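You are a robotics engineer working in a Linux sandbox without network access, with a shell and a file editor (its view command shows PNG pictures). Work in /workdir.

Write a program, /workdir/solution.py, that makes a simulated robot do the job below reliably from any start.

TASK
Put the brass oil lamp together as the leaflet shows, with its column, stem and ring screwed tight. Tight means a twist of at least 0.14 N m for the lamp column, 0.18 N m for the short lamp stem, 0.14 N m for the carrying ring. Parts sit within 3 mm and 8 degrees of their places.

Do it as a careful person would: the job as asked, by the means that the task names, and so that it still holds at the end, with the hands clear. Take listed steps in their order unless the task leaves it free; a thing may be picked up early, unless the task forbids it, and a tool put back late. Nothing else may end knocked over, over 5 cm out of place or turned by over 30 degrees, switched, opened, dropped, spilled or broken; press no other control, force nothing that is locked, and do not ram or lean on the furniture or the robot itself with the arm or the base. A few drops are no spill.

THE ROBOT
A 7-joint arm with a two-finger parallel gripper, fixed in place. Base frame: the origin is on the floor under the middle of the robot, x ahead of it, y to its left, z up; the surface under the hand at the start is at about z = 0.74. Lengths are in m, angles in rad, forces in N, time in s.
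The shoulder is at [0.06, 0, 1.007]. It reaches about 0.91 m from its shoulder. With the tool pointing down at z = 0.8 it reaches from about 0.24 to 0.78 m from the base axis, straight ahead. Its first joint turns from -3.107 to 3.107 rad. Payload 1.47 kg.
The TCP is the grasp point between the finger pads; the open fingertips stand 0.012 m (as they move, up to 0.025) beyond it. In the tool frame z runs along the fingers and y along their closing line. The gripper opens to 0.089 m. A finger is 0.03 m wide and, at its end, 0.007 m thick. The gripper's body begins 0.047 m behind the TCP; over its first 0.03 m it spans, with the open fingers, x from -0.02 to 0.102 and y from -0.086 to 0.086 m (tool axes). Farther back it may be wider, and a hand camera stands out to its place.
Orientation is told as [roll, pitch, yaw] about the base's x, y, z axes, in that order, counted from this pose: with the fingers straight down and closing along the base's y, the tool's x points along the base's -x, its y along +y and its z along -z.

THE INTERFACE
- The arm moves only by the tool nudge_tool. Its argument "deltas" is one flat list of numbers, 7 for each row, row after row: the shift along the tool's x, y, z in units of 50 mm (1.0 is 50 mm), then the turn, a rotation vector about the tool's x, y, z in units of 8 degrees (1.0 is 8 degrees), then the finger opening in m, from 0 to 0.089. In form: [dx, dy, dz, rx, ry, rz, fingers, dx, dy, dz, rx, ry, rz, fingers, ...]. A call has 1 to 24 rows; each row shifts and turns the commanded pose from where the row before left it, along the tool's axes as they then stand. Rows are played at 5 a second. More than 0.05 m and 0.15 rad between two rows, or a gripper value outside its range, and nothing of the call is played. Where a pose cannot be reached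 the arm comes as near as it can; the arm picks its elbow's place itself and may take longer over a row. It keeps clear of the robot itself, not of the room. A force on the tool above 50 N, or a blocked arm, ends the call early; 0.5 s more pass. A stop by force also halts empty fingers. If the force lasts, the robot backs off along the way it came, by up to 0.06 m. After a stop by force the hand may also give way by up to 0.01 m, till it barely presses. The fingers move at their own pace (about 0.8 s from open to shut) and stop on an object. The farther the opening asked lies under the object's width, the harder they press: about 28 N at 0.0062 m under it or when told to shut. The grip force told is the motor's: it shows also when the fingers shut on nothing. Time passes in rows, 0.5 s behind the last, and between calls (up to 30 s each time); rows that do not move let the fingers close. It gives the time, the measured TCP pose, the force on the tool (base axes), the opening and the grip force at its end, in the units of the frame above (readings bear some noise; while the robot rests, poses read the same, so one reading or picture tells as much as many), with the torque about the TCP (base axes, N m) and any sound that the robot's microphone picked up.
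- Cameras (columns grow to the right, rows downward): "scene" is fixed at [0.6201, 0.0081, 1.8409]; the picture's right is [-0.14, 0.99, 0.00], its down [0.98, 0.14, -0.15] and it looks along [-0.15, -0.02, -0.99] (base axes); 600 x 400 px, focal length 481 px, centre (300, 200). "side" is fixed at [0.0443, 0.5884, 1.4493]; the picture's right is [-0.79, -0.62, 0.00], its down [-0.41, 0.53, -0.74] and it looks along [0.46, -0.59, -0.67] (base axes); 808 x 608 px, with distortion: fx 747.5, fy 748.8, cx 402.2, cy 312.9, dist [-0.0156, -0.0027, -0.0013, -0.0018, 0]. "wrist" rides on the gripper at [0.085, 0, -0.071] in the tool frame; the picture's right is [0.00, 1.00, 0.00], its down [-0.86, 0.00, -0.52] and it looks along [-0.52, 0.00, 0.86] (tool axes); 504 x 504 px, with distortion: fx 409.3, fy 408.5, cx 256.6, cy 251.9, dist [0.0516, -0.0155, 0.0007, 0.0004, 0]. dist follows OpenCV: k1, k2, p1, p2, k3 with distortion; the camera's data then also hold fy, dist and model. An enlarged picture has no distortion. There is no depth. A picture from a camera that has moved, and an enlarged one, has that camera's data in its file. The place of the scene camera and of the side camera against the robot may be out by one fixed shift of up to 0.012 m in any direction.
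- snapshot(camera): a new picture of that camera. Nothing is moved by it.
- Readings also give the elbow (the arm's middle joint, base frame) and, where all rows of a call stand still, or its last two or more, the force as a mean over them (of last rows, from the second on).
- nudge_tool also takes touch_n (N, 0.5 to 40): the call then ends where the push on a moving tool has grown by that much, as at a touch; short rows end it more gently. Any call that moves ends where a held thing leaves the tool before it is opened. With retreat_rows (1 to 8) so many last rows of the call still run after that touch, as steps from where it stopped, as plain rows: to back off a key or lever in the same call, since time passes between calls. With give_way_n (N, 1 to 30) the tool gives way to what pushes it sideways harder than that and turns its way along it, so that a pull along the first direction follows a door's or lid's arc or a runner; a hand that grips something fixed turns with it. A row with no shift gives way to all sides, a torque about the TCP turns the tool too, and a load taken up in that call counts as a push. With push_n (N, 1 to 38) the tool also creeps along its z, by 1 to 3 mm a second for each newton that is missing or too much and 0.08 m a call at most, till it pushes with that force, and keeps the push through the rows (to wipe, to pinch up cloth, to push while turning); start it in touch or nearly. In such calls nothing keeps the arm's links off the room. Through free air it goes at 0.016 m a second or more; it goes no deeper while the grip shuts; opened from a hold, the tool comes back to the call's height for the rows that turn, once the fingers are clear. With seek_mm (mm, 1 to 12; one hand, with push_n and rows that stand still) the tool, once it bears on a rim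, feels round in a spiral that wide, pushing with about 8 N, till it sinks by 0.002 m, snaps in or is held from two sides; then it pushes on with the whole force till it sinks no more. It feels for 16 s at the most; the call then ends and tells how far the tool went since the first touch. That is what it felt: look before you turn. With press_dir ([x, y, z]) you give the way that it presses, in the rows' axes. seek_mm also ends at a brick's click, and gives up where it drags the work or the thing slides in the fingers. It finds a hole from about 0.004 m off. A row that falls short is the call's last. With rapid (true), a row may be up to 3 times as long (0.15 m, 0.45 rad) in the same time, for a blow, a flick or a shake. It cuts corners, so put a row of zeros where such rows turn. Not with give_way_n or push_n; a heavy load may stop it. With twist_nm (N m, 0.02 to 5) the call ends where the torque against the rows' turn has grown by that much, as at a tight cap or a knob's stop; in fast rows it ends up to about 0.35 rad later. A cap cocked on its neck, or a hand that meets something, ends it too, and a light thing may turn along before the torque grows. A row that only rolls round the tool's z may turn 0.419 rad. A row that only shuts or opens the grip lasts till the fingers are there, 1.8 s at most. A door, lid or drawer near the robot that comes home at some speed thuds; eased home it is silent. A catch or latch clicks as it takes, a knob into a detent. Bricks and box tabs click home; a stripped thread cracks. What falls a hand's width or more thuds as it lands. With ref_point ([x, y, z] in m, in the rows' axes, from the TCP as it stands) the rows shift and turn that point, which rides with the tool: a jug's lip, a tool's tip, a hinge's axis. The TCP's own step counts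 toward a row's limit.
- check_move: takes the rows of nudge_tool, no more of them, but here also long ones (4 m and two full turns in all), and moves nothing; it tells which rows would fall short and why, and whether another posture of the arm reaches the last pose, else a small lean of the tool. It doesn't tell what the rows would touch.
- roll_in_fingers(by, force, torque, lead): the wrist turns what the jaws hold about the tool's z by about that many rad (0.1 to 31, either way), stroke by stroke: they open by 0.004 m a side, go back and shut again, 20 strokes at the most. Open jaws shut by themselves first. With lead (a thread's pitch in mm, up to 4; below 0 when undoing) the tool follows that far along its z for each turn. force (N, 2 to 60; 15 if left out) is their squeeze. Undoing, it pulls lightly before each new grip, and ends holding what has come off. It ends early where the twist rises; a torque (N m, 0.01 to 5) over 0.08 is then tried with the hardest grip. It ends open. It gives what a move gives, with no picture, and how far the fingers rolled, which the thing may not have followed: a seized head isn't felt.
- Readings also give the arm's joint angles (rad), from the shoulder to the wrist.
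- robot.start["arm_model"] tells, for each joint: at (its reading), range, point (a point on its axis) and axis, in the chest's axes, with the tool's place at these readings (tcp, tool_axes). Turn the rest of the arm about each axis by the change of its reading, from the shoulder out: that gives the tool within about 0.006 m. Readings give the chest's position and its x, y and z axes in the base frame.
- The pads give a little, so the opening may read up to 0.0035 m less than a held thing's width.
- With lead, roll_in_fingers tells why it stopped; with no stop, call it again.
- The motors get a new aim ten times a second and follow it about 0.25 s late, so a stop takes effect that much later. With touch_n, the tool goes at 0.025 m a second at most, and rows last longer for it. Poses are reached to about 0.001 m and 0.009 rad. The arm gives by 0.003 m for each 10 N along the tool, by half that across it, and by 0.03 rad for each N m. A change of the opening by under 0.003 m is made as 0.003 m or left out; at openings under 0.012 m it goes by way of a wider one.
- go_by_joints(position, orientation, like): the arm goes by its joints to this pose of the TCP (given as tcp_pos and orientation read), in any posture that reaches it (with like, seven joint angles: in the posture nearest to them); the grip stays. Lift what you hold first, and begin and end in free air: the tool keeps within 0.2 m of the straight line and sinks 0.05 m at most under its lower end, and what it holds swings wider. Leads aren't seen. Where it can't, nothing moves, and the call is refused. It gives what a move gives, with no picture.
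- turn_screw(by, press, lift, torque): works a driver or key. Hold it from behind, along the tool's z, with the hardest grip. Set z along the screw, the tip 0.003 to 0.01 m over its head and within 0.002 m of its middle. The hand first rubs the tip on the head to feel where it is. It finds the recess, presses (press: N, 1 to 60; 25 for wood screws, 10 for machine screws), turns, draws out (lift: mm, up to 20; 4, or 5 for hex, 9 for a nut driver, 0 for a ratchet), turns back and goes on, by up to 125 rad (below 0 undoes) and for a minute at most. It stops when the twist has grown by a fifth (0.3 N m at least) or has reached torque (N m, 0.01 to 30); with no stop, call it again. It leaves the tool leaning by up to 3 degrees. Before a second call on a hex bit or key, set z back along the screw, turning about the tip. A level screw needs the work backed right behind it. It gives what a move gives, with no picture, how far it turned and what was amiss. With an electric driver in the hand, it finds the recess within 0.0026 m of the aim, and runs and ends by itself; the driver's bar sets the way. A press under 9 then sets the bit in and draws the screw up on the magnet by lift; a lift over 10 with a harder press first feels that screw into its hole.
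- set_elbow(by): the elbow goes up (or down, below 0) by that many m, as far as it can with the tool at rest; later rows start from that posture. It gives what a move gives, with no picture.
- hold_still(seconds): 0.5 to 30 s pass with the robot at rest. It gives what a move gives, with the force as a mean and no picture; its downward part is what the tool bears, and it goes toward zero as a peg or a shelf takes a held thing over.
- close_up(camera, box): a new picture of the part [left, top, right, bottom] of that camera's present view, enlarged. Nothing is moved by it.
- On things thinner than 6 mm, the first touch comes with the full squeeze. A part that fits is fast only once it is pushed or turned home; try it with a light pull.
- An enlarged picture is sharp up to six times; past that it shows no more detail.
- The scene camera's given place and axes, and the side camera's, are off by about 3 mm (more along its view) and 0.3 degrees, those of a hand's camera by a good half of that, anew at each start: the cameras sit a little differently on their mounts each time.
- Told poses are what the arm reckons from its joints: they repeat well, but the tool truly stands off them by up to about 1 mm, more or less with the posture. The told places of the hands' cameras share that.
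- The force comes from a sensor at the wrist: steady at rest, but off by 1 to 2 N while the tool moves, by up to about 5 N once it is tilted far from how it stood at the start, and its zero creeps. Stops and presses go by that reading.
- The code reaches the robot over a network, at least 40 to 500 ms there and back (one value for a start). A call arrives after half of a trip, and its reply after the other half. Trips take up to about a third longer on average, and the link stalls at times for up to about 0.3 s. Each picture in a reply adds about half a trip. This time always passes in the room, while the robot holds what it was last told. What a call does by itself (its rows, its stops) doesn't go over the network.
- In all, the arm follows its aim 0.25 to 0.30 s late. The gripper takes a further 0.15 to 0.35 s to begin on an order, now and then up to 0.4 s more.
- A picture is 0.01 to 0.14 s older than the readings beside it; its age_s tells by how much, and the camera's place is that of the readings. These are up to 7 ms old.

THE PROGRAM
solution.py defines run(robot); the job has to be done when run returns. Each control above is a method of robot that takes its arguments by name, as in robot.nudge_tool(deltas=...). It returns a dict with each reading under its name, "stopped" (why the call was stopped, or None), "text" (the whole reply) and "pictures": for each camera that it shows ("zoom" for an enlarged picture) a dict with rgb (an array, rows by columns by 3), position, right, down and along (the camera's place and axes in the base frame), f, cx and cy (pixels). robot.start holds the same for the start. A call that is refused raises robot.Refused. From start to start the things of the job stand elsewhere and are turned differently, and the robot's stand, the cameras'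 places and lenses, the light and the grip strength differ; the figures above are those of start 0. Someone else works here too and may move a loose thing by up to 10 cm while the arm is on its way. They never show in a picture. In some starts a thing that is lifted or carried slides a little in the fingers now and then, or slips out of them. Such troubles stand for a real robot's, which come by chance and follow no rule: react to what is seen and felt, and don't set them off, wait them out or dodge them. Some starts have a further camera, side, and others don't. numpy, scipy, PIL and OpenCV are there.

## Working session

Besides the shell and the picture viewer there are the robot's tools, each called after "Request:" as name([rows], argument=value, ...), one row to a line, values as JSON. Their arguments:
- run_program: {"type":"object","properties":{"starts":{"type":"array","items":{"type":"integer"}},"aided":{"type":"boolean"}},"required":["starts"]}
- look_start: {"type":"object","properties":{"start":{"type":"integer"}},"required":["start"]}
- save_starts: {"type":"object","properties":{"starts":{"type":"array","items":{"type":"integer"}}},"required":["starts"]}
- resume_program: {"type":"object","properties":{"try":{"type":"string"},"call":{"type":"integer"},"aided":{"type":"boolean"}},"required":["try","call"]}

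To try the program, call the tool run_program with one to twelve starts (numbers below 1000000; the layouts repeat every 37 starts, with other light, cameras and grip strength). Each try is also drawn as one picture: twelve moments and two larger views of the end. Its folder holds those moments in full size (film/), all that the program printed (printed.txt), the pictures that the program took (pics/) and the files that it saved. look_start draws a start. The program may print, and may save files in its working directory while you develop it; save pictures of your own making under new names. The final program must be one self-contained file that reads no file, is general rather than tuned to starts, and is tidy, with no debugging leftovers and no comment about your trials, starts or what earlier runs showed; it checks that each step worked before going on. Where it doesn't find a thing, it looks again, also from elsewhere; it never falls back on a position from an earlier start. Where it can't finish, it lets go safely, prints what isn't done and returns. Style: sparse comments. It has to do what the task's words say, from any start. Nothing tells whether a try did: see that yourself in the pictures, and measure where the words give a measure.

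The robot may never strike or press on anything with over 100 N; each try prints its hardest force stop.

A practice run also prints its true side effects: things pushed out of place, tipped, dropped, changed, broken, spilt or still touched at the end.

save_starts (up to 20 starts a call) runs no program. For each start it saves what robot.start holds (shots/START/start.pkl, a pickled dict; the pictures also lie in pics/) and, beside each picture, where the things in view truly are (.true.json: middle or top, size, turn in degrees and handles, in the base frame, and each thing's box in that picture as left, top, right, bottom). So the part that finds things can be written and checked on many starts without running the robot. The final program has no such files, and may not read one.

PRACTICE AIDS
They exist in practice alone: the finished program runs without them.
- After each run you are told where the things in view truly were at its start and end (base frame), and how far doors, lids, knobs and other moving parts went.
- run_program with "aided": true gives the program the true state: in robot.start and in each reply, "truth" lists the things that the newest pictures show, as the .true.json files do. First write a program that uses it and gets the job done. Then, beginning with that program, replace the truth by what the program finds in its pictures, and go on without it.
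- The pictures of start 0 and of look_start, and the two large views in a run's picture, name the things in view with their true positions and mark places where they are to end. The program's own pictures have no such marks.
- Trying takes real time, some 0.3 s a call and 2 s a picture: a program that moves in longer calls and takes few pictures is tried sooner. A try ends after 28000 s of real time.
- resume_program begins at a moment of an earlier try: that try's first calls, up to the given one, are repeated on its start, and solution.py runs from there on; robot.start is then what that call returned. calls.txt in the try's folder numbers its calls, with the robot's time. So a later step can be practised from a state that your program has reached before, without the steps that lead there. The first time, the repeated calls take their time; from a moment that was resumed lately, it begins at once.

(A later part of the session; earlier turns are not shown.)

```bash
cd /workdir && cat src/e_plan.py; sed -n 1,300p src/f_job.py
```

```text
# ---------------------------------------------------------------- choosing grasps

# For each part: the middle of a grip (its y is the closing line), its width, its number of turns about z, its price.
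SIDEWAYS = turn(90 * DEG * X)
GRIPS = {
    'foot': [(shift(29 * MM * Z), 36, 24, 0)],
    'column': [(shift(32 * MM * Z), 35, 36, 0)],
    'font': [(shift(28 * MM * Z), 80, 2, 0), (shift(27 * MM * Z), 16, 24, 0.3)],
    'lid': [(shift(17 * MM * Z), 24, 24, 0)],
    'stem': [(shift(26 * MM * Z), 27, 36, 0), (shift(31 * MM * Z) @ SIDEWAYS, 62, 2, 2)],
    'ring': [(shift(42 * MM * Z) @ SIDEWAYS @ turn(90 * DEG * Z), 47.5, 2, 0),
             (shift(42 * MM * Z) @ SIDEWAYS, 47.5, 12, 2), (shift(33 * MM * Z) @ SIDEWAYS, 66, 2, 2)],
    'wick holder': [(shift(20.5 * MM * Z), 15, 24, 0)],
    'shade': [(shift(78 * MM * Z) @ turn(90 * DEG * Z), 56, 2, 0), (shift(82 * MM * Z), 2, 2, 3)],
    'flat shade': [(shift(57 * MM * Z) @ turn(90 * DEG * Z), 54.3, 2, 0)],
}
# Where on the pad the middle of the grip lies: across it, and behind the tip.
PAD_PLACES = [*itertools.product((0, -4, 4, -8, 8, -11, 11), (3.5, 5, 6.5, 8, 11, 14)),
              (-12.5, 2.5), (12.5, 2.5), (-14, 1), (14, 1)]
PAD_PLACES = sorted(((x * MM, d * MM, 8 / min(d, 15 - abs(x)) - 0.7) for x, d in PAD_PLACES),
                    key=lambda place: place[2] + 20 * abs(place[0]))
BACK_OFF = 0.05


class Grasp:
    """G is the tool's pose in the part's frame."""

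    def __init__(self, G, width, opening):
        self.G, self.width, self.opening = G, width, opening
        self.shut, self.open = hand_boxes(width), hand_boxes(opening)

    def suits(self, thing):
        points = apply(inverse(self.G), thing.shape.points)
        checks = [(self.shut[:4], 0, -0.4), (self.shut[4:], 0, 1.5)] + [(self.open, d, 2) for d in (0, 0.012, 0.025)]
        return all(box_distance(boxes, points + back * Z, 3 * MM) > least * MM for boxes, back, least in checks)

    def gap(self, T, obstacles, enough):
        """The clearance of the hand as it shuts at T, and on its way there or back."""
        gap = obstacles.hand_gap(T, self.shut)
        for back in (0, 0.012, 0.03, BACK_OFF):
            if gap >= enough:
                gap = min(gap, obstacles.hand_gap(T @ shift(-back * Z), self.open))
        return gap


def tightness(gap):
    return 150 * max(0.007 - gap, 0)


def lean(T):
    return np.arccos(np.clip(-T[..., 2, 2], -1, 1))


def grasps(arm, thing, obstacles):
    """Yields the ways to take a thing, the easiest first: cost, and grasps that differ only on the pads."""
    ways = []
    for middle, width, spins, price in GRIPS['flat shade' if thing.flat else thing.kind]:
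        for spin, pitch in itertools.product(circle(spins), circle(36)):
            G = middle @ turn(spin * Z) @ turn(pitch * Y) @ DOWN
            T = thing.T @ G
            if lean(T) < 63 * DEG and abs(T[2, 1]) < 0.45:
                ways.append((G, width * MM, price + 0.6 * lean(T) + 4 * abs(T[2, 1])))
                if price > 1 and 0.04 < abs(T[2, 1]) < 0.2:
                    lower_pad = apply(T, -np.sign(T[2, 1]) * width / 2 * MM * Y)
                    levelled = about(lower_pad, swung(T[:3, 1], unit(T[:3, 1] * [1, 1, 0]))) @ T
                    ways.append((inverse(thing.T) @ levelled, width * MM, ways[-1][2] + 0.2))
    if not ways:
        return
    goals = [thing.T @ G @ shift(-0.02 * Z) for G, _, _ in ways]
    for cost, i, q in arm.reachable(goals, [way[2] for way in ways], obstacles):
        G, width, _ = ways[i]
        found = []
        for (x, depth, price), spare in itertools.product(PAD_PLACES, (0.015, 0.008)):
            if len(found) > 7 or (found and found[-1][1].pad == (x, depth)):
                continue
            shifted = G @ shift((-x, 0, depth - fingertip(width)))
            room = apply(thing.T @ shifted, box_corners(hand_boxes(width)[:2]))[..., 2].min() - TABLE
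            if room < (0.3 if thing.flat else 1.0) * MM:
                continue
            grasp = Grasp(shifted, width, min(width + spare, OPEN))
            gap = grasp.gap(thing.T @ grasp.G, obstacles, 2.5 * MM)
            if gap >= 2.5 * MM and grasp.suits(thing):
                grasp.pad, grasp.q = (x, depth), q
                found.append((price + tightness(gap + 2 * MM) + 40 * (0.015 - spare), grasp))
        if found:
            yield cost, found


def grasp_cost(arm, thing, obstacles):
    return min([cost + min(price for price, _ in choices)
                for cost, choices in itertools.islice(grasps(arm, thing, obstacles), 6)], default=np.inf)


class Seat:
    """Where a part is let go (T); how far above that it first meets what takes it, and how far it may fall."""

    def __init__(self, T, entry, fall=0.0, price=0.0):
        self.T, self.entry, self.fall, self.price = T, entry, fall, price

    def above(self, height):
        return shift(height * Z) @ self.T


HOVER = 0.012
STANDOFF = 0.04


def best_placing(arm, choices, seats, obstacles, limit=np.inf):
    """The cheapest way to bring the thing to one of the seats with one of these grasps: cost, grasp, seat."""
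    goals = np.array([seat.above(seat.entry) @ choices[0][1].G for seat in seats])
    prices = np.where(lean(goals) < 100 * DEG, [seat.price for seat in seats] + 0.5 * lean(goals), np.inf)
    best = (limit, None, None)
    for cost, i, q in arm.reachable(goals, prices, obstacles, 0.02 + seats[0].entry / 2):
        seat = seats[i]
        if cost + min(price for price, _ in choices) >= best[0]:
            break
        for price, grasp in choices:
            if cost + price >= best[0]:
                continue
            low = seat.above(seat.fall) @ grasp.G
            gap = grasp.gap(low, obstacles, 1.5 * MM)
            for height in np.arange(0.012, seat.entry + STANDOFF, 0.012):
                if gap >= 1.5 * MM:
                    gap = min(gap, obstacles.hand_gap(shift(height * Z) @ low, grasp.shut))
            ends = [low, seat.above(seat.entry + STANDOFF) @ grasp.G, low @ shift(-BACK_OFF * Z)]
            if gap >= 1.5 * MM and cost + price + tightness(gap) < best[0] and arm.follows(q, ends, obstacles):
                best = (cost + price + tightness(gap), grasp, seat)
                seat.q = q
    return best


def plan(arm, thing, seats, tried=()):
    """A grasp that brings the thing to one of the seats, or None. Grasps like those tried before cost more."""
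    obstacles = arm.obstacles(thing)
    best, weighed, rivals = (np.inf, None, None), {}, 0
    for cost, choices in itertools.islice(grasps(arm, thing, obstacles), 150 if seats else 0):
        if cost + 0.8 > best[0] or rivals > 12:
            break
        rivals += best[1] is not None
        first = choices[0][1]
        T = thing.T @ first.G
        cost += sum(1.5 * (np.linalg.norm(rotvec(inverse(T) @ old)) < 0.3) for old in tried)
        if not arm.follows(first.q, [T, T @ shift(-BACK_OFF * Z), shift(0.04 * Z) @ T], obstacles):
            continue
        fresh = []
        for price, grasp in choices:
            key = (grasp.opening, *np.round(grasp.G[2 if thing.kind in ROUND else slice(3)], 3).ravel())
            if cost + price < weighed.get(key, np.inf):
                weighed[key] = cost + price
                fresh.append((price, grasp))
        if fresh:
            price, grasp, seat = best_placing(arm, fresh, seats, obstacles, best[0] - cost)
            if grasp:
                best = (cost + price, grasp, seat)
    trace('plan', thing.kind, best[0], rivals)  #DBG
    if best[1]: best[1].seat = best[2]  #DBG
    return best[1]


# ---------------------------------------------------------------- knowing where things are

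FLAT = [0.01, 0.01, 0.0006, 0.003, 0.003]
FIXED = 1e-4
AXIAL = ('foot', 'column', 'lid', 'stem')
ON_FONT = ('font', 'wick holder', 'shade')


class Bench:
    """What is known of the things on the table, and the looks that keep it so."""

    def __init__(self, robot):
        self.things = []
        self.arm = Arm(robot, self.things)
        self.scene_error = np.zeros(3)
        self.places = np.array([self.arm.chain.shoulder * [1, 1, 0] + r * level(a * DEG) + PLANE * Z
                                for r in np.linspace(0.3, 0.63, 23) for a in range(-76, 77, 2)])
        self.margins = np.zeros(len(self.places))
        self.emptied = []
        self.stale, self.lamp_moved, self.calibrated = True, False, False

    def loose(self, kind):
        return [t for t in self.things if t.kind == kind and not t.fitted]

    def lamp(self, *kinds):
        return [t for t in self.things if t.fitted and (t.kind in kinds or not kinds)]

    def missing(self):
        kinds = [t.kind for t in self.things]
        return [kind for kind, n in INVENTORY.items() for _ in range(n - kinds.count(kind))]

    def trial(self, pics, things, slack, reach=5 * MM, axes=np.eye(3), guess=np.eye(4)):
        """How well these things fit the pictures at best, and the motion that takes them there."""
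        copies = [Thing(t.kind, guess @ t.T) for t in things]
        score = fit(pics, copies, slack, [t for t in self.things if t not in things], reach, axes)
        return score, copies[0].T @ inverse(things[0].T)

    def measure(self, pics, thing, reach=5 * MM):
        """Fits a loose thing to the pictures, within the ways that it can rest."""
        spin = FIXED if thing.kind in ROUND else 0.2
        if thing.upright:
            thing.T = about(thing.centre, swung(thing.T[:3, 2], Z)) @ thing.T if not thing.aloft else thing.T
            slack, axes = FLAT + [spin], np.eye(3)
        else:
            slack, axes = [0.01, 0.01, 0.005, spin, 0.2, 0.2], frame(Z, thing.T[:3, 2], Z)[:3, :3]
        score = fit(pics, [thing], slack, self.things, reach, axes)
        if thing.flat:
            along = turn((heading(thing.T[:3, 2]) + np.pi / 2) * Z)
            thing.T = on_table('shade', shift(thing.centre) @ along @ rest_poses('shade')[0][0])
            score = fit(pics, [thing], [0.01, 0.01, FIXED, FIXED, FIXED, 0.2], self.things, 2 * MM)
        if not thing.upright and thing.points[:, 2].min() < TABLE:
            thing.T = on_table(thing.kind, thing.T)
        return score

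    def slot_is_filled(self, shade, pic):
        """Whether a shade stands in this slot of its block; without a close picture, whether one was left there."""
        place = shade.T[:3, 3]
        if pic is None:
            return all(np.linalg.norm(place - empty) > 0.03 for empty in self.emptied)
        score = self.measure([pic], shade, 7 * MM)
        if score < 0.3:
            self.emptied.append(place)
        return score > 0.65

    def detect(self, view, kinds, known, pic=None):
        found = find(view, [kind for kind in kinds if SHAPES[kind].colour in ('paper', 'wood')], known)
        for shade in [shade for t in known + found if t.kind == 'shade block' for shade in shades_in(t)]:
            others = [t for t in known + found if t.kind == 'shade']
            if (len(others) < INVENTORY['shade'] and all(np.linalg.norm(t.centre - shade.centre) > 0.03 for t in others)
                    and self.slot_is_filled(shade, pic)):
                found.append(shade)
        left = list(kinds)
        for thing in found:
            left.remove(thing.kind)
        return found + find(view, [kind for kind in left if 'brass' in SHAPES[kind].colour], known + found)

    def overview(self):
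        """The table as the scene camera shows it, the arm being swung aside."""
        arm, pics = self.arm, []
        if not self.things:
            pics = arm.scene_pictures()
            arm.slide(max(0, 1.08 - arm.T[2, 3]) * Z, step=0.04)
        for side in sorted((-1.45, 1.45), key=lambda a: abs(a - arm.q[0])):
            out = level(side)
            goals = [frame(-Z, out, arm.chain.shoulder * [1, 1, 0] + r * out + 1.08 * Z) for r in (0.46, 0.52, 0.4)]
            try:
                arm.go_to_one(goals, [0, 1, 2])
            except Setback:
                continue
            pics += arm.scene_pictures()
        pics = pics or arm.scene_pictures()
        for pic in pics:
            pic.C = shift(-self.scene_error) @ pic.C
        return plan_view(pics)

    def survey(self):
        """Finds the loose things anew."""
        view = self.overview()
        before = [t for t in self.things if not t.fitted and t is not self.arm.held
                  and view.shows(apply(t.T, t.shape.corners)).mean() > 0.7]
        self.things[:] = [t for t in self.things if t not in before]
        for new in self.detect(view, self.missing(), list(self.things)):
            same = [t for t in before if t.kind == new.kind and t.kind not in PERIOD
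                    and np.linalg.norm(t.centre - new.centre) < 0.006 and t.T[:3, 2] @ new.T[:3, 2] > 0.9]
            self.things.append(same[0] if same else new)
        self.margins = np.maximum(self.margins, table_margins(view, self.things, self.places))
        self.stale = False
        trace('survey; missing', self.missing(), pic=view, things=self.things)  #DBG

    def refresh(self, pic):
        """Brings the loose things that a picture from the hand shows up to date."""
        doubtful = {}
        for thing in [t for t in self.things if not t.fitted and t is not self.arm.held]:
            share = pic.shows(thing.points).mean()
            if share > 0.1:
                before = thing.T
                score = self.measure([pic], thing, 7 * MM)
                if not score > 0.6:
                    thing.T = before
                    if share > 0.7 and np.isfinite(score) and thing.kind != 'leaflet':
                        doubtful[thing] = score
        kinds = [t.kind for t in doubtful] + [kind for kind in self.missing() if kind != 'leaflet']
        if not kinds:
            return
        self.things[:] = [t for t in self.things if t not in doubtful]
        for new in self.detect(plan_view([pic]), kinds, list(self.things), pic):
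            doubtful[new] = np.nan_to_num(self.measure([pic], new, 7 * MM)) - 0.05
        trace('doubtful', [(t.kind, round(float(s), 2), t.centre) for t, s in doubtful.items()], pic=pic, things=self.things + list(doubtful))  #DBG
        for thing in sorted(doubtful, key=doubtful.get, reverse=True):
            twin = any(t.kind == thing.kind and np.linalg.norm(t.centre - thing.centre) < 0.014 for t in self.things)
            if thing.kind in self.missing() and doubtful[thing] > 0.3 and not twin:
                self.things.append(thing)
        self.stale = self.stale or any(t.kind in self.missing() for t in doubtful)

    def search(self, kind):
        """Goes over the table with the hand's camera till a loose thing of this kind is found."""
        places = [r * level(a * DEG) for r, angles in ((0.4, (-60, -20, 20, 60)), (0.7, (75, 50, 25, 0, -25, -50)))
                  for a in angles]
        for tilt, place in itertools.product((0, 0.55), places):
            try:
                self.arm.look(place + TABLE * Z, 0.45, [slanted(tilt, heading(place) + np.pi / 2)])
            except Setback:
                continue
            self.refresh(self.arm.picture())
            if self.loose(kind):
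                return
        raise Setback(f'no {kind} is to be found')

    def in_sight(self, thing):
        """A test for tool poses: whether the hand's camera sees most of the thing from there."""
        points = thing.points[::len(thing.shape.points) // 30 + 1]
        others = [t for t in self.things if t not in (thing, self.arm.held) and t.points[:, 2].max() > TABLE + 0.03]

        def hidden(eye):
            return np.any([t.shape.hides(apply(inverse(t.T), points), apply(inverse(t.T), eye)) for t in others], 0)

        anyway = np.all([hidden(thing.centre - 0.3 * slanted(0.7, angle)) for angle in circle(6)], 0)
        return lambda T, q: np.mean(hidden((T @ self.arm.mount)[:3, 3]) & ~anyway) < 0.3

    def locate(self, kind, preference=lambda thing: 0):
        """Looks at a loose thing of this kind from above; gives it with the picture."""
        arm = self.arm
        if self.stale or not self.loose(kind):
            self.survey()
        if not self.loose(kind):
            self.search(kind)
        thing = max(self.loose(kind), key=preference)
        sights = [-Z]
        if kind == 'shade' and abs(thing.T[2, 1]) < 0.5:
            sights = [slanted(0.5, heading(side * thing.T[:3, 1])) for side in (-1, 1)]
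        for _ in range(2):
            arm.look(thing.centre, 0.28, sights, self.in_sight(thing))
            if arm.width < 0.012:
                arm.spread(0.05)
            self.refresh(arm.picture())
            if self.stale or not self.loose(kind):
                break
            place = thing.centre
            thing = min(self.loose(kind), key=lambda t: np.linalg.norm(t.centre - place))
            if np.linalg.norm(thing.centre - place) < 0.06:
                pic = arm.picture(thing.centre, thing.shape.radius + 0.012)
                score = self.measure([pic], thing)
                trace('locate', kind, score, thing.centre, lean(thing.T @ DOWN) / DEG, pic=pic, things=[thing])  #DBG
                if score > 0.55:
                    return thing, pic
                self.things.remove(thing)
                break
        raise Setback(f'the {kind} cannot be made out')

    def calibrate(self, foot, pic):
        """Measures the foot, and how the hand's camera truly sits, from views all round it."""
        arm, pics = self.arm, [pic]
        out = unit((foot.centre - arm.chain.shoulder) * [1, 1, 0])
        leans = np.arange(0, 41, 5) * DEG
        for height, rolls in ((0.16, (2.0, -2.0)), (0.07, (-2.0, 0, 2.0))):
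            arm.go_to_one([frame(slanted(a, heading(out)), out, foot.centre) @ shift(-(height + 0.008) * Z)
                           for a in leans], 10 * leans, margin=0.015)
            for roll in rolls:
                try:
                    arm.travel(np.r_[arm.q[:6], roll], arm.T @ turn((roll - arm.q[6]) * Z))
                except Setback:
                    continue
                pics.append(arm.picture(foot.centre, 0.085))
        scores = [self.trial([pic], [foot], FLAT + [FIXED], 4 * MM)[0] for pic in pics]
        if len(pics) < 4 or not np.min(scores) > 0.6:
            raise Setback('the foot was not seen from all round')
        told = pic.C
        score = fit(pics, [foot], [0.005, 0.005, 0.0003, 1e-3, 1e-3, FIXED], lens=[0.001] * 3 + [0.004] * 3)
        arm.lens = arm.lens @ inverse(told) @ pic.C
        self.calibrated = True
        trace('lens', score, scores, arm.lens[:3, 3] * 1000, rotvec(arm.lens) / DEG, foot.T[:3, 3], self.scene_error, np.median(arm.offsets, 0) * 1000)  #DBG

    def match_cameras(self):
        """Takes the scene camera's error from where the hand's camera sees the foot."""
        for foot in self.loose('foot'):
            self.arm.look(foot.centre, 0.3)
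            score, motion = self.trial([self.arm.picture()], [foot], [0.02, 0.02, 0.0003, 1e-3, 1e-3, FIXED], 0.022)
            if score > 0.7:
                self.scene_error = (foot.centre - apply(motion, foot.centre)) * [1, 1, 0]
                for thing in self.things:
                    thing.T = shift(-self.scene_error) @ thing.T

    def track_lamp(self, pics, reach=8 * MM):
        """Fits the lamp to the pictures; its font may have turned as well."""
        core = [t for t in self.lamp(*AXIAL) if t.checked]
        score, motion = self.trial(pics, core, [reach, reach, 0.3 * MM] + [FIXED] * 3, reach)
        way = (apply(motion, core[0].centre) - core[0].centre) * [1, 1, 0]
        self.lamp_moved = not score > 0.55
        trace('track', score, way * 1000)  #DBG
        if self.lamp_moved:
            raise Setback('the lamp is not where it was')
        if np.linalg.norm(way) < 2 * MM:
            for pic in pics:
                pic.C = shift(-way) @ pic.C
        else:
            for thing in self.lamp():
                thing.T = shift(way) @ thing.T
        for font in self.lamp('font'):
            best = (0, 0)
            for angle in sorted(np.arange(-80, 91, 10) * DEG, key=abs):
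                score, motion = self.trial(pics, [font], [0.4 * MM] * 3 + [0.002, 0.002, 0.1], 7 * MM,
                                           guess=about(font.centre, turn(angle * Z)))
                best = max(best, (np.nan_to_num(score), rotvec(motion)[2]))
                if best[0] > 0.75:
                    break
            trace('font turned', best[0], best[1] / DEG, angle / DEG)  #DBG
            for thing in self.lamp(*ON_FONT):
                thing.T = about(font.centre, turn(best[1] * Z)) @ thing.T

    def find_lamp(self):
        arm, foot = self.arm, self.lamp('foot')[0]
        for take in (self.lamp_view, self.overview):
            known = [t for t in self.things if not t.fitted and np.linalg.norm(t.centre - foot.centre) > 0.2]
            for seen in find(take(), ['foot'], known):
                way = (seen.centre - foot.centre) * [1, 1, 0]
                for thing in self.lamp():
                    thing.T = shift(way) @ thing.T
                arm.look(foot.centre, 0.42)
                try:
                    return self.track_lamp([arm.picture()], 0.022)
                except Setback:
                    continue
        raise Setback('the lamp is not to be found')

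    def lamp_view(self):
        self.arm.look(self.lamp('foot')[0].centre, 0.45)
        return plan_view([self.arm.picture()])


# ---------------------------------------------------------------- the job

PITCH = 1.25 * MM
THREAD = 3 * PITCH
# For each screwed part: the twist asked for, and the width and the fingertips' height at which it is turned.
SCREWED = {'column': (0.14, 32, 56.5), 'stem': (0.18, 27, 19), 'ring': (0.14, 8, 33)}
# For each part on the lamp's axis: its height above the table, and how far it slides over the part below.
STACK = {'column': (32, 12), 'font': (92, 65.5), 'lid': (126, 31.5), 'stem': (146, 11.5), 'ring': (196, 12)}
STEPS = ['column', 'font', 'lid', 'stem', 'ring'] + ['wick holder'] * 4 + ['shade'] * 2
PATIENCE = 900


class Job(Bench):
    def __init__(self, robot):
        super().__init__(robot)
        self.grasp, self.tried, self.misses = None, [], 0
        self.vetted, self.inspected = [], False

    def to_do(self):
        left = list(STEPS)
        for thing in self.lamp(*STEPS):
            if thing.checked:
                left.remove(thing.kind)
        return left

    def step(self):
        unchecked = [t for t in self.lamp() if not t.checked]
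        if self.arm.held and not self.lamp_moved:
            self.deliver()
        elif not self.lamp():
            self.begin()
```

```bash
cd /workdir && sed -n 300,790p src/f_job.py
```

```text
            self.begin()
        elif self.lamp_moved:
            self.find_lamp()
        elif unchecked and unchecked[0].kind in SCREWED and not unchecked[0].tight and not self.misses:
            self.screw(unchecked[0])
        elif unchecked:
            self.confirm(unchecked[0])
        elif self.to_vet():
            self.vet(self.to_vet()[0])
        elif self.to_do():
            self.fetch(self.to_do()[0])
        else:
            self.inspect()

    def work(self):
        """Goes step by step till the lamp is finished, or till too many steps in a row have brought nothing."""
        least, reason, idle, since = len(STEPS), 'it made no headway', 0, self.arm.reply['time_s']
        while self.to_do() or not self.inspected:
            if idle > 60 or self.arm.reply['time_s'] > since + PATIENCE:
                return reason
            try:
                self.step()
            except (Setback, self.arm.robot.Refused) as setback:
                trace('SETBACK', setback)  #DBG
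                reason = setback
            idle += 1
            if len(self.to_do()) < least:
                least, idle, since = len(self.to_do()), 0, self.arm.reply['time_s']
                self.tried, self.arm.shunned = [], []
        return None

    def give_up(self):
        """Leaves what the hand holds on the table, or else on whatever is below it."""
        for release in (self.put_down, self.lower_and_let_go):
            with contextlib.suppress(Setback, self.arm.robot.Refused):
                if self.arm.held:
                    release()

    def lower_and_let_go(self):
        self.sink(self.arm.held.points[:, 2].min() - TABLE)
        self.let_go()

    def begin(self):
        """Takes the foot as the lamp's start; one too far out to be worked on from above is brought nearer first."""
        self.arm.fingers(OPEN)
        if not self.things:
            self.survey()
            self.match_cameras()
        foot, pic = self.locate('foot')
        if not self.calibrated:
            self.calibrate(foot, pic)
        if np.linalg.norm((foot.centre - self.arm.chain.shoulder)[:2]) > 0.645:
            self.take(foot, pic)
        else:
            foot.T, foot.fitted, foot.checked = shift([*foot.T[:2, 3], TABLE]), True, True

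    def to_vet(self):
        early = len(self.lamp()) == 1
        return [t for t in self.things if early and t.kind in STEPS[1:] and t not in self.vetted]

    def vet(self, thing):
        """Moves a part away early if the finished lamp would be in the way of taking it."""
        foot = self.lamp('foot')[0].T[:3, 3]
        planned = [Thing(kind, shift(foot + height * MM * Z) @ turn((heading(foot) + np.pi / 2) * Z))
                   for kind, (height, _) in STACK.items()]

        def cost(part, more):
            return grasp_cost(self.arm, part, Obstacles([t for t in self.things if t is not part] + more))

        self.vetted.append(thing)
        if cost(thing, planned) > 3:
            thing, pic = self.locate(thing.kind, lambda t: -np.linalg.norm(t.centre - thing.centre))
            trace('NOTE vet', thing.kind, thing.centre, cost(thing, planned), cost(thing, []))  #DBG
            if cost(thing, planned) > cost(thing, []) + 1:
                self.take(thing, pic)

    # ------------------------------------------------------------ taking and putting down

    def fetch(self, kind):
        def ease(thing):
            failures = sum(np.linalg.norm(T[:3, 3] - thing.centre) < 0.03 for T in self.tried)
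            return thing.aloft - np.linalg.norm(thing.centre - self.arm.chain.shoulder) - 0.15 * failures

        self.take(*self.locate(kind, ease))

    def take(self, thing, pic):
        kind = thing.kind
        grasp = (plan(self.arm, thing, self.seats(kind), self.tried)
                 or plan(self.arm, thing, self.spots(thing), self.tried))
        self.tried.append(thing.T @ grasp.G if grasp else shift(thing.centre))
        if grasp is None:
            self.drag(thing)
            raise Setback(f'the {kind} cannot be taken where it lies')
        self.pick(thing, grasp, pic)

    def way_out(self, thing):
        """A free way over the table that leaves the thing more in the open and within reach."""
        points = thing.points[::len(thing.shape.points) // 200 + 1]
        others = [t for t in self.things if t is not thing]
        safe = (self.places[self.margins > thing.shape.radius + 0.012] - thing.centre) * [1, 1, 0]

        def gaps(way):
            return -np.array([t.shape.depth(apply(inverse(t.T), points + way)).max() for t in others])

        least, ways = np.minimum(gaps(0), 3 * MM) - 0.7 * MM, []
        for direction in map(level, circle(24) + len(self.tried)):
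            ahead = safe[unit(safe) @ direction > 0.99] @ direction
            for way in np.outer(np.arange(0.01, min(ahead.max(initial=0), 0.125), 0.01), direction):
                left = gaps(way)
                if (left < least).any():
                    break
                out = np.linalg.norm((thing.centre + way - self.arm.chain.shoulder)[:2])
                ways.append((np.minimum(left - 0.045, 0).sum() - 0.2 * max(out - 0.55, 0) + 0.02 * (way @ direction), way))
        if not ways:
            raise Setback(f'the {thing.kind} is hemmed in')
        return max(ways, key=lambda entry: entry[0])[1]

    def drag(self, thing):
        """Presses the shut fingertips on a thing and draws it into the open."""
        arm, obstacles, boxes, way = self.arm, self.arm.obstacles(thing), hand_boxes(0), self.way_out(thing)
        top = min(thing.points, key=lambda point: np.linalg.norm((point - thing.centre)[:2]) - point[2])
        goals = []
        for tilt, angle, roll in itertools.product((0, 20, 40, 55), circle(12), circle(4)):
            T = frame(slanted(tilt * DEG, angle), level(angle + roll), top)
            tips = apply(T, box_corners(boxes[:2]).reshape(-1, 3))
            goals.append(shift(top + 0.03 * Z - tips[tips[:, 2] < tips[:, 2].min() + MM].mean(0)) @ T)

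        def clear(hover, q):
            path = [shift(share * way - 0.03 * Z) @ hover for share in np.linspace(0, 1, 6)]
            return (all(obstacles.hand_gap(T, boxes[4:]) > 6 * MM and obstacles.hand_gap(T, boxes[:4]) > 0 for T in path)
                    and arm.follows(q, path, obstacles))

        arm.fingers(0)
        arm.go_to_one(goals, 2 * lean(np.array(goals)), 0.015, clear)
        trace('NOTE drag', thing.kind, top, way, lean(arm.T) / DEG)  #DBG
        if self.sink(0.038):
            arm.slide(way, step=0.008, push_n=5, press_dir=(-Z @ arm.T[:3, :3]).tolist())
            thing.T = shift(way) @ thing.T
            trace('dragged', arm.reply['ft_force'], arm.T[:3, 3])  #DBG
        arm.slide(0.04 * Z)

    def pick(self, thing, grasp, pic):
        arm, self.grasp = self.arm, grasp
        arm.spread(grasp.opening)
        arm.go_near(grasp.q, thing.T @ grasp.G @ shift(-BACK_OFF * Z))
        if arm.opening != grasp.opening:
            arm.fingers(grasp.opening)
        before = thing.centre
        close = arm.picture(thing.centre, thing.shape.radius + 0.012)
        self.measure([pic, close], thing, 3 * MM)
        score = support([close], [thing], self.things)
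        trace('pick', thing.kind, score, (thing.centre - before) * 1000, 'lean', lean(arm.T) / DEG, grasp.pad, grasp.width, arm.q, pic=close, things=[thing])  #DBG
        if score < 0.5 or np.linalg.norm(thing.centre - before) > 6 * MM:
            raise Setback(f'the {thing.kind} is not where it was')
        goal = thing.T @ grasp.G
        lowest = apply(goal, box_corners(grasp.shut[:2]))[..., 2].min()
        goal = shift(max(0, TABLE + 1.0 * MM - lowest) * Z) @ goal
        arm.move(goal @ shift(-0.035 * Z), rest=0)
        if arm.move(goal, step=0.004, touch_n=7) and np.linalg.norm(arm.T[:3, 3] - goal[:3, 3]) > 2.5 * MM:
            self.let_go()
            raise Setback(f'the hand met something on its way to the {thing.kind}')
        if thing.flat:
            self.feel_for_table()
        arm.fingers(0)
        trace('shut', arm.width, arm.reply['grip_force'], arm.reply['ft_force'], (arm.T[:3, 3] - goal[:3, 3]) * 1000)  #DBG
        if not -4.5 * MM < arm.width - grasp.width < 2.5 * MM:
            self.let_go()
            raise Setback(f'the fingers missed the {thing.kind}')
        arm.hold = inverse(arm.T) @ thing.T
        arm.hold[1, 3] = inverse(grasp.G)[1, 3]
        arm.held, arm.held_width = thing, arm.width
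        self.misses = 0
        if thing.kind == 'shade':
            self.emptied.append(thing.T[:3, 3])
        arm.slide((0.08 if thing.aloft else 0.04) * Z, step=0.01)
        self.check_hold()

    def feel_for_table(self):
        """Sets the fingertips so that they just brush the table when shut; they reach farther as they close."""
        arm = self.arm
        growth = (fingertip(self.grasp.width) - fingertip(arm.width)) * np.cos(lean(arm.T))
        z0 = arm.T[2, 3]  #DBG
        if self.sink(growth + 5 * MM):
            trace('NOTE table', (arm.T[2, 3] - z0) * 1000, growth * 1000, arm.reply['ft_force'])  #DBG
            arm.slide((growth - 0.4 * MM) * Z)

    def check_hold(self):
        """Measures how the thing lies in the fingers; a plate held by its faces shows the camera too little."""
        arm, thing, grasp = self.arm, self.arm.held, self.grasp
        if grasp.width < 3 * MM:
            return
        pics, axes = [arm.picture(thing.centre, thing.shape.radius + 0.012)], arm.T[:3, :3]
        score, motion = self.trial(pics, [thing], [0.6 * MM, 0.3 * MM, 0.6 * MM, 0.006, 0.015, 0.006], 2 * MM, axes)
        firm = score  #DBG
        pivot, bar = apply(arm.T, (grasp.pad[0], 0, fingertip(grasp.width) - grasp.pad[1])), score + 0.06
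        for angle, drop in itertools.product((0, -12, 12, -25, 25, -40, 40), (0, 0.007)):
            if not score < 0.88:
                break
            guess = shift(-drop * Z) @ about(pivot, turn(angle * DEG * axes[:, 1]))
            slid = self.trial(pics, [thing], [4 * MM, 0.5 * MM, 4 * MM, 0.02, 0.15, 0.02], 5 * MM, axes, guess)
            if slid[0] > bar:
                score, motion = slid
                bar = score + 0.02
        trace('hold', thing.kind, firm, score, (apply(motion, thing.centre) - thing.centre) @ axes * 1000, rotvec(motion) @ axes / DEG, arm.width, pic=pics[0], things=[Thing(thing.kind, motion @ thing.T)])  #DBG
        if score < 0.6:
            self.misses += 2
            raise Setback(f'the {thing.kind} is not seen in the fingers')
        thing.T = motion @ thing.T
        arm.hold = inverse(arm.T) @ thing.T
        grasp.G = inverse(arm.hold)

    def let_go(self):
        arm = self.arm
        arm.held = None
        arm.fingers(self.grasp.opening)
        arm.move(arm.T @ shift(-BACK_OFF * Z), step=0.012)

    def spots(self, thing, rest=None):
        """Free places on the table, within easy reach, where the thing could rest."""
        places, margins = self.places, self.margins - thing.shape.radius
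        room = self.arm.obstacles(thing).tree.query(places)[0] - thing.shape.radius
        out = np.linalg.norm((places - self.arm.chain.shoulder)[:, :2], axis=1)
        prices = 25 * np.maximum(0.06 - room, 0) + 30 * np.maximum(0.06 - margins, 0) + 6 * np.maximum(out - 0.53, 0)
        prices += np.linalg.norm(places - thing.centre, axis=1) + 100 * (np.minimum(room, margins) < 0.012)
        rest, seats, chosen = resting(thing) if rest is None else rest, [], []
        for i in np.argsort(prices):
            if prices[i] < 100 and len(chosen) < 5 and all(np.linalg.norm(places[i] - p) > 0.06 for p in chosen):
                chosen.append(places[i])
                for angle in circle(12):
                    T = on_table(thing.kind, shift(places[i]) @ turn(angle * Z) @ rest)
                    seats.append(Seat(T, 0.0, 2 * MM, prices[i] + 1.0 * (1 + T[:3, 2] @ unit(places[i] * [1, 1, 0]))))
        return seats

    def placing(self, seats):
        return best_placing(self.arm, [(0, self.grasp)], seats, self.arm.obstacles())[2] if seats else None

    def put_down(self):
        """Sets the held thing down on the table."""
        arm, thing, grasp = self.arm, self.arm.held, self.grasp
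        hanging = swung(arm.T[:3, 2], -Z) @ shift(-thing.centre) @ thing.T
        raised = [Seat(seat.above(0.01), 0.0, price=seat.price) for seat in self.spots(thing, hanging)]
        seat = self.placing(self.spots(thing)) or self.placing(raised)
        if seat is None:
            raise Setback(f'there is no place to put the {thing.kind} down')
        arm.go_near(seat.q, seat.above(STANDOFF) @ grasp.G)
        arm.move(seat.above(8 * MM) @ grasp.G, step=0.012)
        arm.slide(-0.024 * Z, step=1.5 * MM, touch_n=4, rest=0)
        thing.T = on_table(thing.kind, shift(thing.centre) @ resting(thing))
        trace('put down', thing.kind, thing.centre)  #DBG
        self.let_go()

    # ------------------------------------------------------------ fitting parts

    def seats(self, kind):
        if not self.lamp() or kind != self.to_do()[0]:
            return []
        foot = self.lamp('foot')[0].T
        if kind in STACK:
            height, entry = np.multiply(STACK[kind], MM)
            free = THREAD * (kind in SCREWED)
            across = heading(foot[:3, 3] - self.arm.chain.shoulder) + np.pi / 2
            return [Seat(shift(foot[:3, 3] + (height + free) * Z) @ turn(a * Z), entry - free,
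                         price=(kind == 'font') * abs(wrap(a - across, np.pi))) for a in circle(24)]
        font = self.lamp('font')[0].T
        if kind == 'wick holder':
            seats = [Seat(font @ cup @ shift(24 * MM * Z) @ turn(a * Z), 12 * MM, 2 * MM)
                     for cup in CUPS for a in circle(18)]
        else:
            seats = [Seat(font @ slot @ shift(19.7 * MM * Z) @ turn(a * Z), 16.5 * MM) for slot in SLOTS for a in circle(2)]
        return [seat for seat in seats if all(np.linalg.norm(t.T[:2, 3] - seat.T[:2, 3]) > 0.02 for t in self.lamp(kind))]

    def deliver(self):
        arm, thing = self.arm, self.arm.held
        seat = self.placing(self.seats(thing.kind)) if self.misses < 4 else None
        if seat is None:
            return self.put_down()
        self.misses += 1
        self.aim(seat)
        if not self.insert(seat):
            arm.slide((seat.entry + HOVER - self.height_over(seat)) * Z, step=0.005)
            raise Setback(f'the {thing.kind} does not go in')
        thing.T, thing.fitted, self.misses, self.inspected = seat.T, True, 0, False
        self.let_go()

    def aim(self, seat):
        """Brings the held part over its seat, measuring both on the way."""
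        arm, grasp, kind = self.arm, self.grasp, self.arm.held.kind
        arm.go_near(seat.q, seat.above(seat.entry + STANDOFF) @ grasp.G)
        planned, pics = grasp.G, []
        for height, radius in ((STANDOFF, 0.075), (HOVER, 0.06)):
            if pics:
                arm.move(seat.above(seat.entry + height) @ grasp.G, step=0.012)
            pics.append(arm.picture(seat.above(seat.entry)[:3, 3], radius))
            self.check_hold()
            if (np.linalg.norm(rotvec(inverse(planned) @ grasp.G)) > 4 * DEG
                    or np.linalg.norm(planned[:3, 3] - grasp.G[:3, 3]) > 3 * MM):
                self.misses -= 0.5
                raise Setback(f'the {kind} has shifted in the fingers')
        parts = self.lamp() if kind in STACK else self.lamp('font')
        slack = [2 * MM, 2 * MM, 0.4 * MM] + ([FIXED] * 3 if kind in STACK else [0.004, 0.004, 0.03])
        score, motion = self.trial(pics, parts, slack, 3 * MM)
        trace('target', score, (apply(motion, seat.T[:3, 3]) - seat.T[:3, 3]) * 1000, rotvec(motion) / DEG, arm.q, pic=pics[-1], things=[Thing(t.kind, motion @ t.T) for t in parts] + [arm.held])  #DBG
        if score < 0.45:
            self.lamp_moved = True
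            arm.slide(STANDOFF * Z)
            raise Setback('the lamp is not where it was')
        if np.isfinite(score):
            seat.T = motion @ seat.T

    def height_over(self, seat):
        return self.arm.held.T[2, 3] - seat.T[2, 3]

    def sink(self, by):
        """Lowers the hand by so much at most; gives whether it met something."""
        far = by > 0.02
        return bool(self.arm.slide(-by * Z, step=(2.5 if far else 1.2) * MM, touch_n=6 if far else 4, rest=0))

    def insert(self, seat):
        """Lowers the held part into its seat, feeling round wherever it catches."""
        arm = self.arm
        for _ in range(2):
            arm.move(seat.above(seat.entry + 2.5 * MM) @ self.grasp.G, step=0.005)
        seeks = 0
        for way in (min(seat.entry + 4.5 * MM, 0.015), None, None, None, None):
            caught = self.sink(way or self.height_over(seat) + 3.5 * MM)
            height = self.height_over(seat)
            trace('sink', caught, height * 1000, arm.reply['ft_force'], arm.reply['wrist_torque'])  #DBG
            if caught and height > seat.fall + 2.5 * MM:
                if seeks > 2:
                    break
                seeks += 1
                arm.play([np.zeros(6)] * 2, push_n=8, seek_mm=3, press_dir=(-Z @ arm.T[:3, :3]).tolist())
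                trace('SEEK', height * 1000, self.height_over(seat) * 1000, (arm.held.T[:3, 3] - seat.T[:3, 3]) * 1000, arm.reply['stopped'])  #DBG
                if self.height_over(seat) > height - 1.5 * MM:
                    break
            if self.height_over(seat) <= seat.fall + (2.5 if caught else 1.0) * MM:
                return self.height_over(seat) > -2.7 * MM
        return False

    # ------------------------------------------------------------ screwing

    def twist(self, thing, angle, rest=0, **options):
        """Turns the gripped part along its thread; gives whether a rising torque stopped that."""
        arm, start, n = self.arm, self.arm.T, int(angle / 0.35) + 1
        row = np.array([0, 0, PITCH / (2 * np.pi), 0, 0, 1]) * angle / n
        stopped = arm.play([row] * n + [np.zeros(6)] * rest, **options)
        turned = wrap(rotvec(inverse(start) @ arm.T)[2] - angle / 2) + angle / 2
        left = thing.T[2, 3] - self.proper_place(thing)[2, 3]
        thing.T = shift(-min(turned * PITCH / (2 * np.pi), left) * Z) @ thing.T @ turn(-turned * Z)
        trace('twist', angle, turned, arm.reply['wrist_torque'], arm.reply['ft_force'], arm.T[:3, 3] * 1000, arm.width, arm.q[6])  #DBG
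        return 'torque' in (stopped or '')

    def tighten(self, thing, torque):
        """Turns on in small steps till the wrist, at rest, reads this torque. Pressing down keeps the foot still."""
        arm, tight = self.arm, False
        arm.slide(-2 * MM * Z)
        for _ in range(24):
            if tight or arm.q[6] > 2.85:
                break
            self.twist(thing, 0.04, rest=2)
            tight = arm.reply['wrist_torque'][2] >= torque
        trace('NOTE tight', thing.kind, tight, torque, arm.reply['wrist_torque'][2], _)  #DBG
        arm.slide(2 * MM * Z)
        return tight

    def screw(self, thing):
        """Turns a part home from above, stroke by stroke, and tightens it."""
        arm = self.arm
        asked, width, tips = SCREWED[thing.kind]
        width, flat = width * MM, thing.kind == 'ring'
        clear, rise = 0.058 if flat else width + 0.012, 0.07 if thing.kind == 'column' else 0.045

        def grip(across, higher=0.0):
            return frame(-Z, across, thing.T[:3, 3] + (tips * MM + fingertip(width) + higher) * Z)

        yaw = heading(thing.T[:3, 3] - arm.chain.shoulder) + (0.4 if flat else 2.7)
        if flat:
            yaw -= (yaw - heading(thing.T[:3, 0])) % np.pi
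        self.misses += 1
        arm.fingers(clear)
        arm.go_to_one([grip(level(yaw), rise)], [0], margin=0.004)
        try:
            arm.move(grip(level(yaw), 0.008), step=0.015)
            if arm.move(grip(level(yaw)), step=0.002, touch_n=5) and arm.T[2, 3] > grip(X, 2.5 * MM)[2, 3]:
                raise Setback(f'the {thing.kind} stands too high to be screwed')
            snug = False
            for _ in range(16 if flat else 10):
                zero = arm.reply['wrist_torque'][2]
                arm.fingers(0)
                if not -4.5 * MM < arm.width - width < 3 * MM:
                    raise Setback(f'the fingers missed the {thing.kind}')
                if snug:
                    thing.tight, snug = self.tighten(thing, zero + 1.35 * asked), False
                    if thing.tight:
                        return
                else:
                    snug = self.twist(thing, 2.8 - arm.q[6], twist_nm=0.1)
                arm.fingers(clear)
                back = np.pi * (arm.q[6] > 0.35) if flat else max(arm.q[6] - 1.5, 0) if snug else arm.q[6] + 2.8
                n = int(back / 0.41) + 1
                arm.play([np.array([0, 0, -3 * MM, 0, 0, 0])] + [np.array([0, 0, 0, 0, 0, -back / n])] * n)
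                arm.move(grip(arm.T[:3, 0]), rest=2 * snug)
            raise Setback(f'the {thing.kind} does not get tight')
        finally:
            arm.fingers(clear)
            arm.slide(rise * Z)

    # ------------------------------------------------------------ checking

    def proper_place(self, thing):
        """Where a fitted part belongs, turned as it is."""
        if thing.kind not in STACK:
            return thing.T
        place = self.lamp('foot')[0].T[:3, 3] + STACK[thing.kind][0] * MM * Z
        return shift(place) @ turn(heading(thing.T[:3, 0]) * Z)

    def sits_right(self, pic, thing):
        guess = self.proper_place(thing) @ inverse(thing.T)
        spin = FIXED if thing.kind in ROUND else 0.1
        play, tilt = (0.4 * MM, 0.01) if thing.kind in STACK else (1.5 * MM, 0.04)
        score, motion = self.trial([pic], [thing], [play, play, 4 * MM, tilt, tilt, spin], guess=guess)
        off = (motion @ thing.T)[:3, 3] - (guess @ thing.T)[:3, 3]
        trace('sits', thing.kind, score, off * 1000, rotvec(motion @ inverse(guess)) / DEG, pic=pic, things=[Thing(thing.kind, motion @ thing.T)])  #DBG
        return score > 0.7 and np.linalg.norm(off) < 3 * MM

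    def side_look(self, thing, angles, distance=0.25, margin=0.02):
        arm = self.arm
        arm.look(thing.centre, distance, [slanted(45 * DEG, angle) for angle in angles], self.in_sight(thing))
        pics = [arm.picture(), arm.picture(thing.centre, thing.shape.radius + margin)]
        self.track_lamp(pics)
        pics[1].cluttered = True
        return pics[1]

    def confirm(self, thing):
        """Looks whether a part sits in its place; one that does not is screwed on, taken off or sought."""
        pics, angles = [], circle(12)
        for _ in range(2):
            pics.append(self.side_look(thing, angles))
            if self.sits_right(pics[-1], thing) and (thing.tight or thing.kind not in SCREWED):
                thing.T, thing.checked = self.proper_place(thing), True
                return
            angles = heading(pics[-1].C[:3, 2]) + np.array([-1.5, 1.5])
        fits = [self.trial(pics, [thing], [4 * MM, 4 * MM, 6 * MM, 0.15, 0.15, 0.15], 7 * MM, guess=shift(height * Z))
                for height in np.arange(0, 0.07 if thing.kind == 'font' else 0.035, 0.007)]
        score, motion = max(fits, key=lambda result: np.nan_to_num(result[0]))
        trace('NOTE astray', thing.kind, score, (motion @ thing.T)[:3, 3] - thing.T[:3, 3], rotvec(motion) / DEG, pic=pics[-1], things=[Thing(thing.kind, motion @ thing.T)])  #DBG
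        self.misses = 0
        if not score > 0.78:
            self.things.remove(thing)
        elif thing.kind in SCREWED and (motion @ thing.T)[2, 3] < self.proper_place(thing)[2, 3] + THREAD + 3 * MM:
            thing.tight = False
        else:
            thing.T, thing.fitted = motion @ thing.T, False
        raise Setback(f'the {thing.kind} does not sit in its place')

    def inspect(self):
        """Looks the lamp over from two sides; a part that is not seen in its place has to be confirmed anew."""
        stem, doubtful = self.lamp('stem')[0], self.lamp('ring', 'wick holder', 'shade')
        for side in (-1, 1):
            pic = self.side_look(stem, [heading(stem.centre) + 0.8 * side], 0.33, 0.11)
            doubtful = [thing for thing in doubtful if not self.sits_right(pic, thing)]
        for thing in doubtful:
            thing.checked = False
        trace('NOTE inspect', [t.kind for t in doubtful])  #DBG
        self.inspected = True


def resting(thing):
    """The thing's nearest way of resting on a bare table, round the origin."""
    axis = thing.T[:3, 2]
    stands = thing.kind not in LYING or (axis[2] > 0.7 and thing.kind != 'ring')
    tilt = 0 if stands else LYING[thing.kind] * DEG
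    return swung(axis, -slanted(tilt, heading(-axis))) @ shift(-thing.centre) @ thing.T


def run(robot):
    job = Job(robot)
    trace(job=job)  #DBG
    reason = job.work()
    if reason:
        job.give_up()
        print(f'Not done: {", ".join(job.to_do()) or "the last look"}; {reason}.')
```

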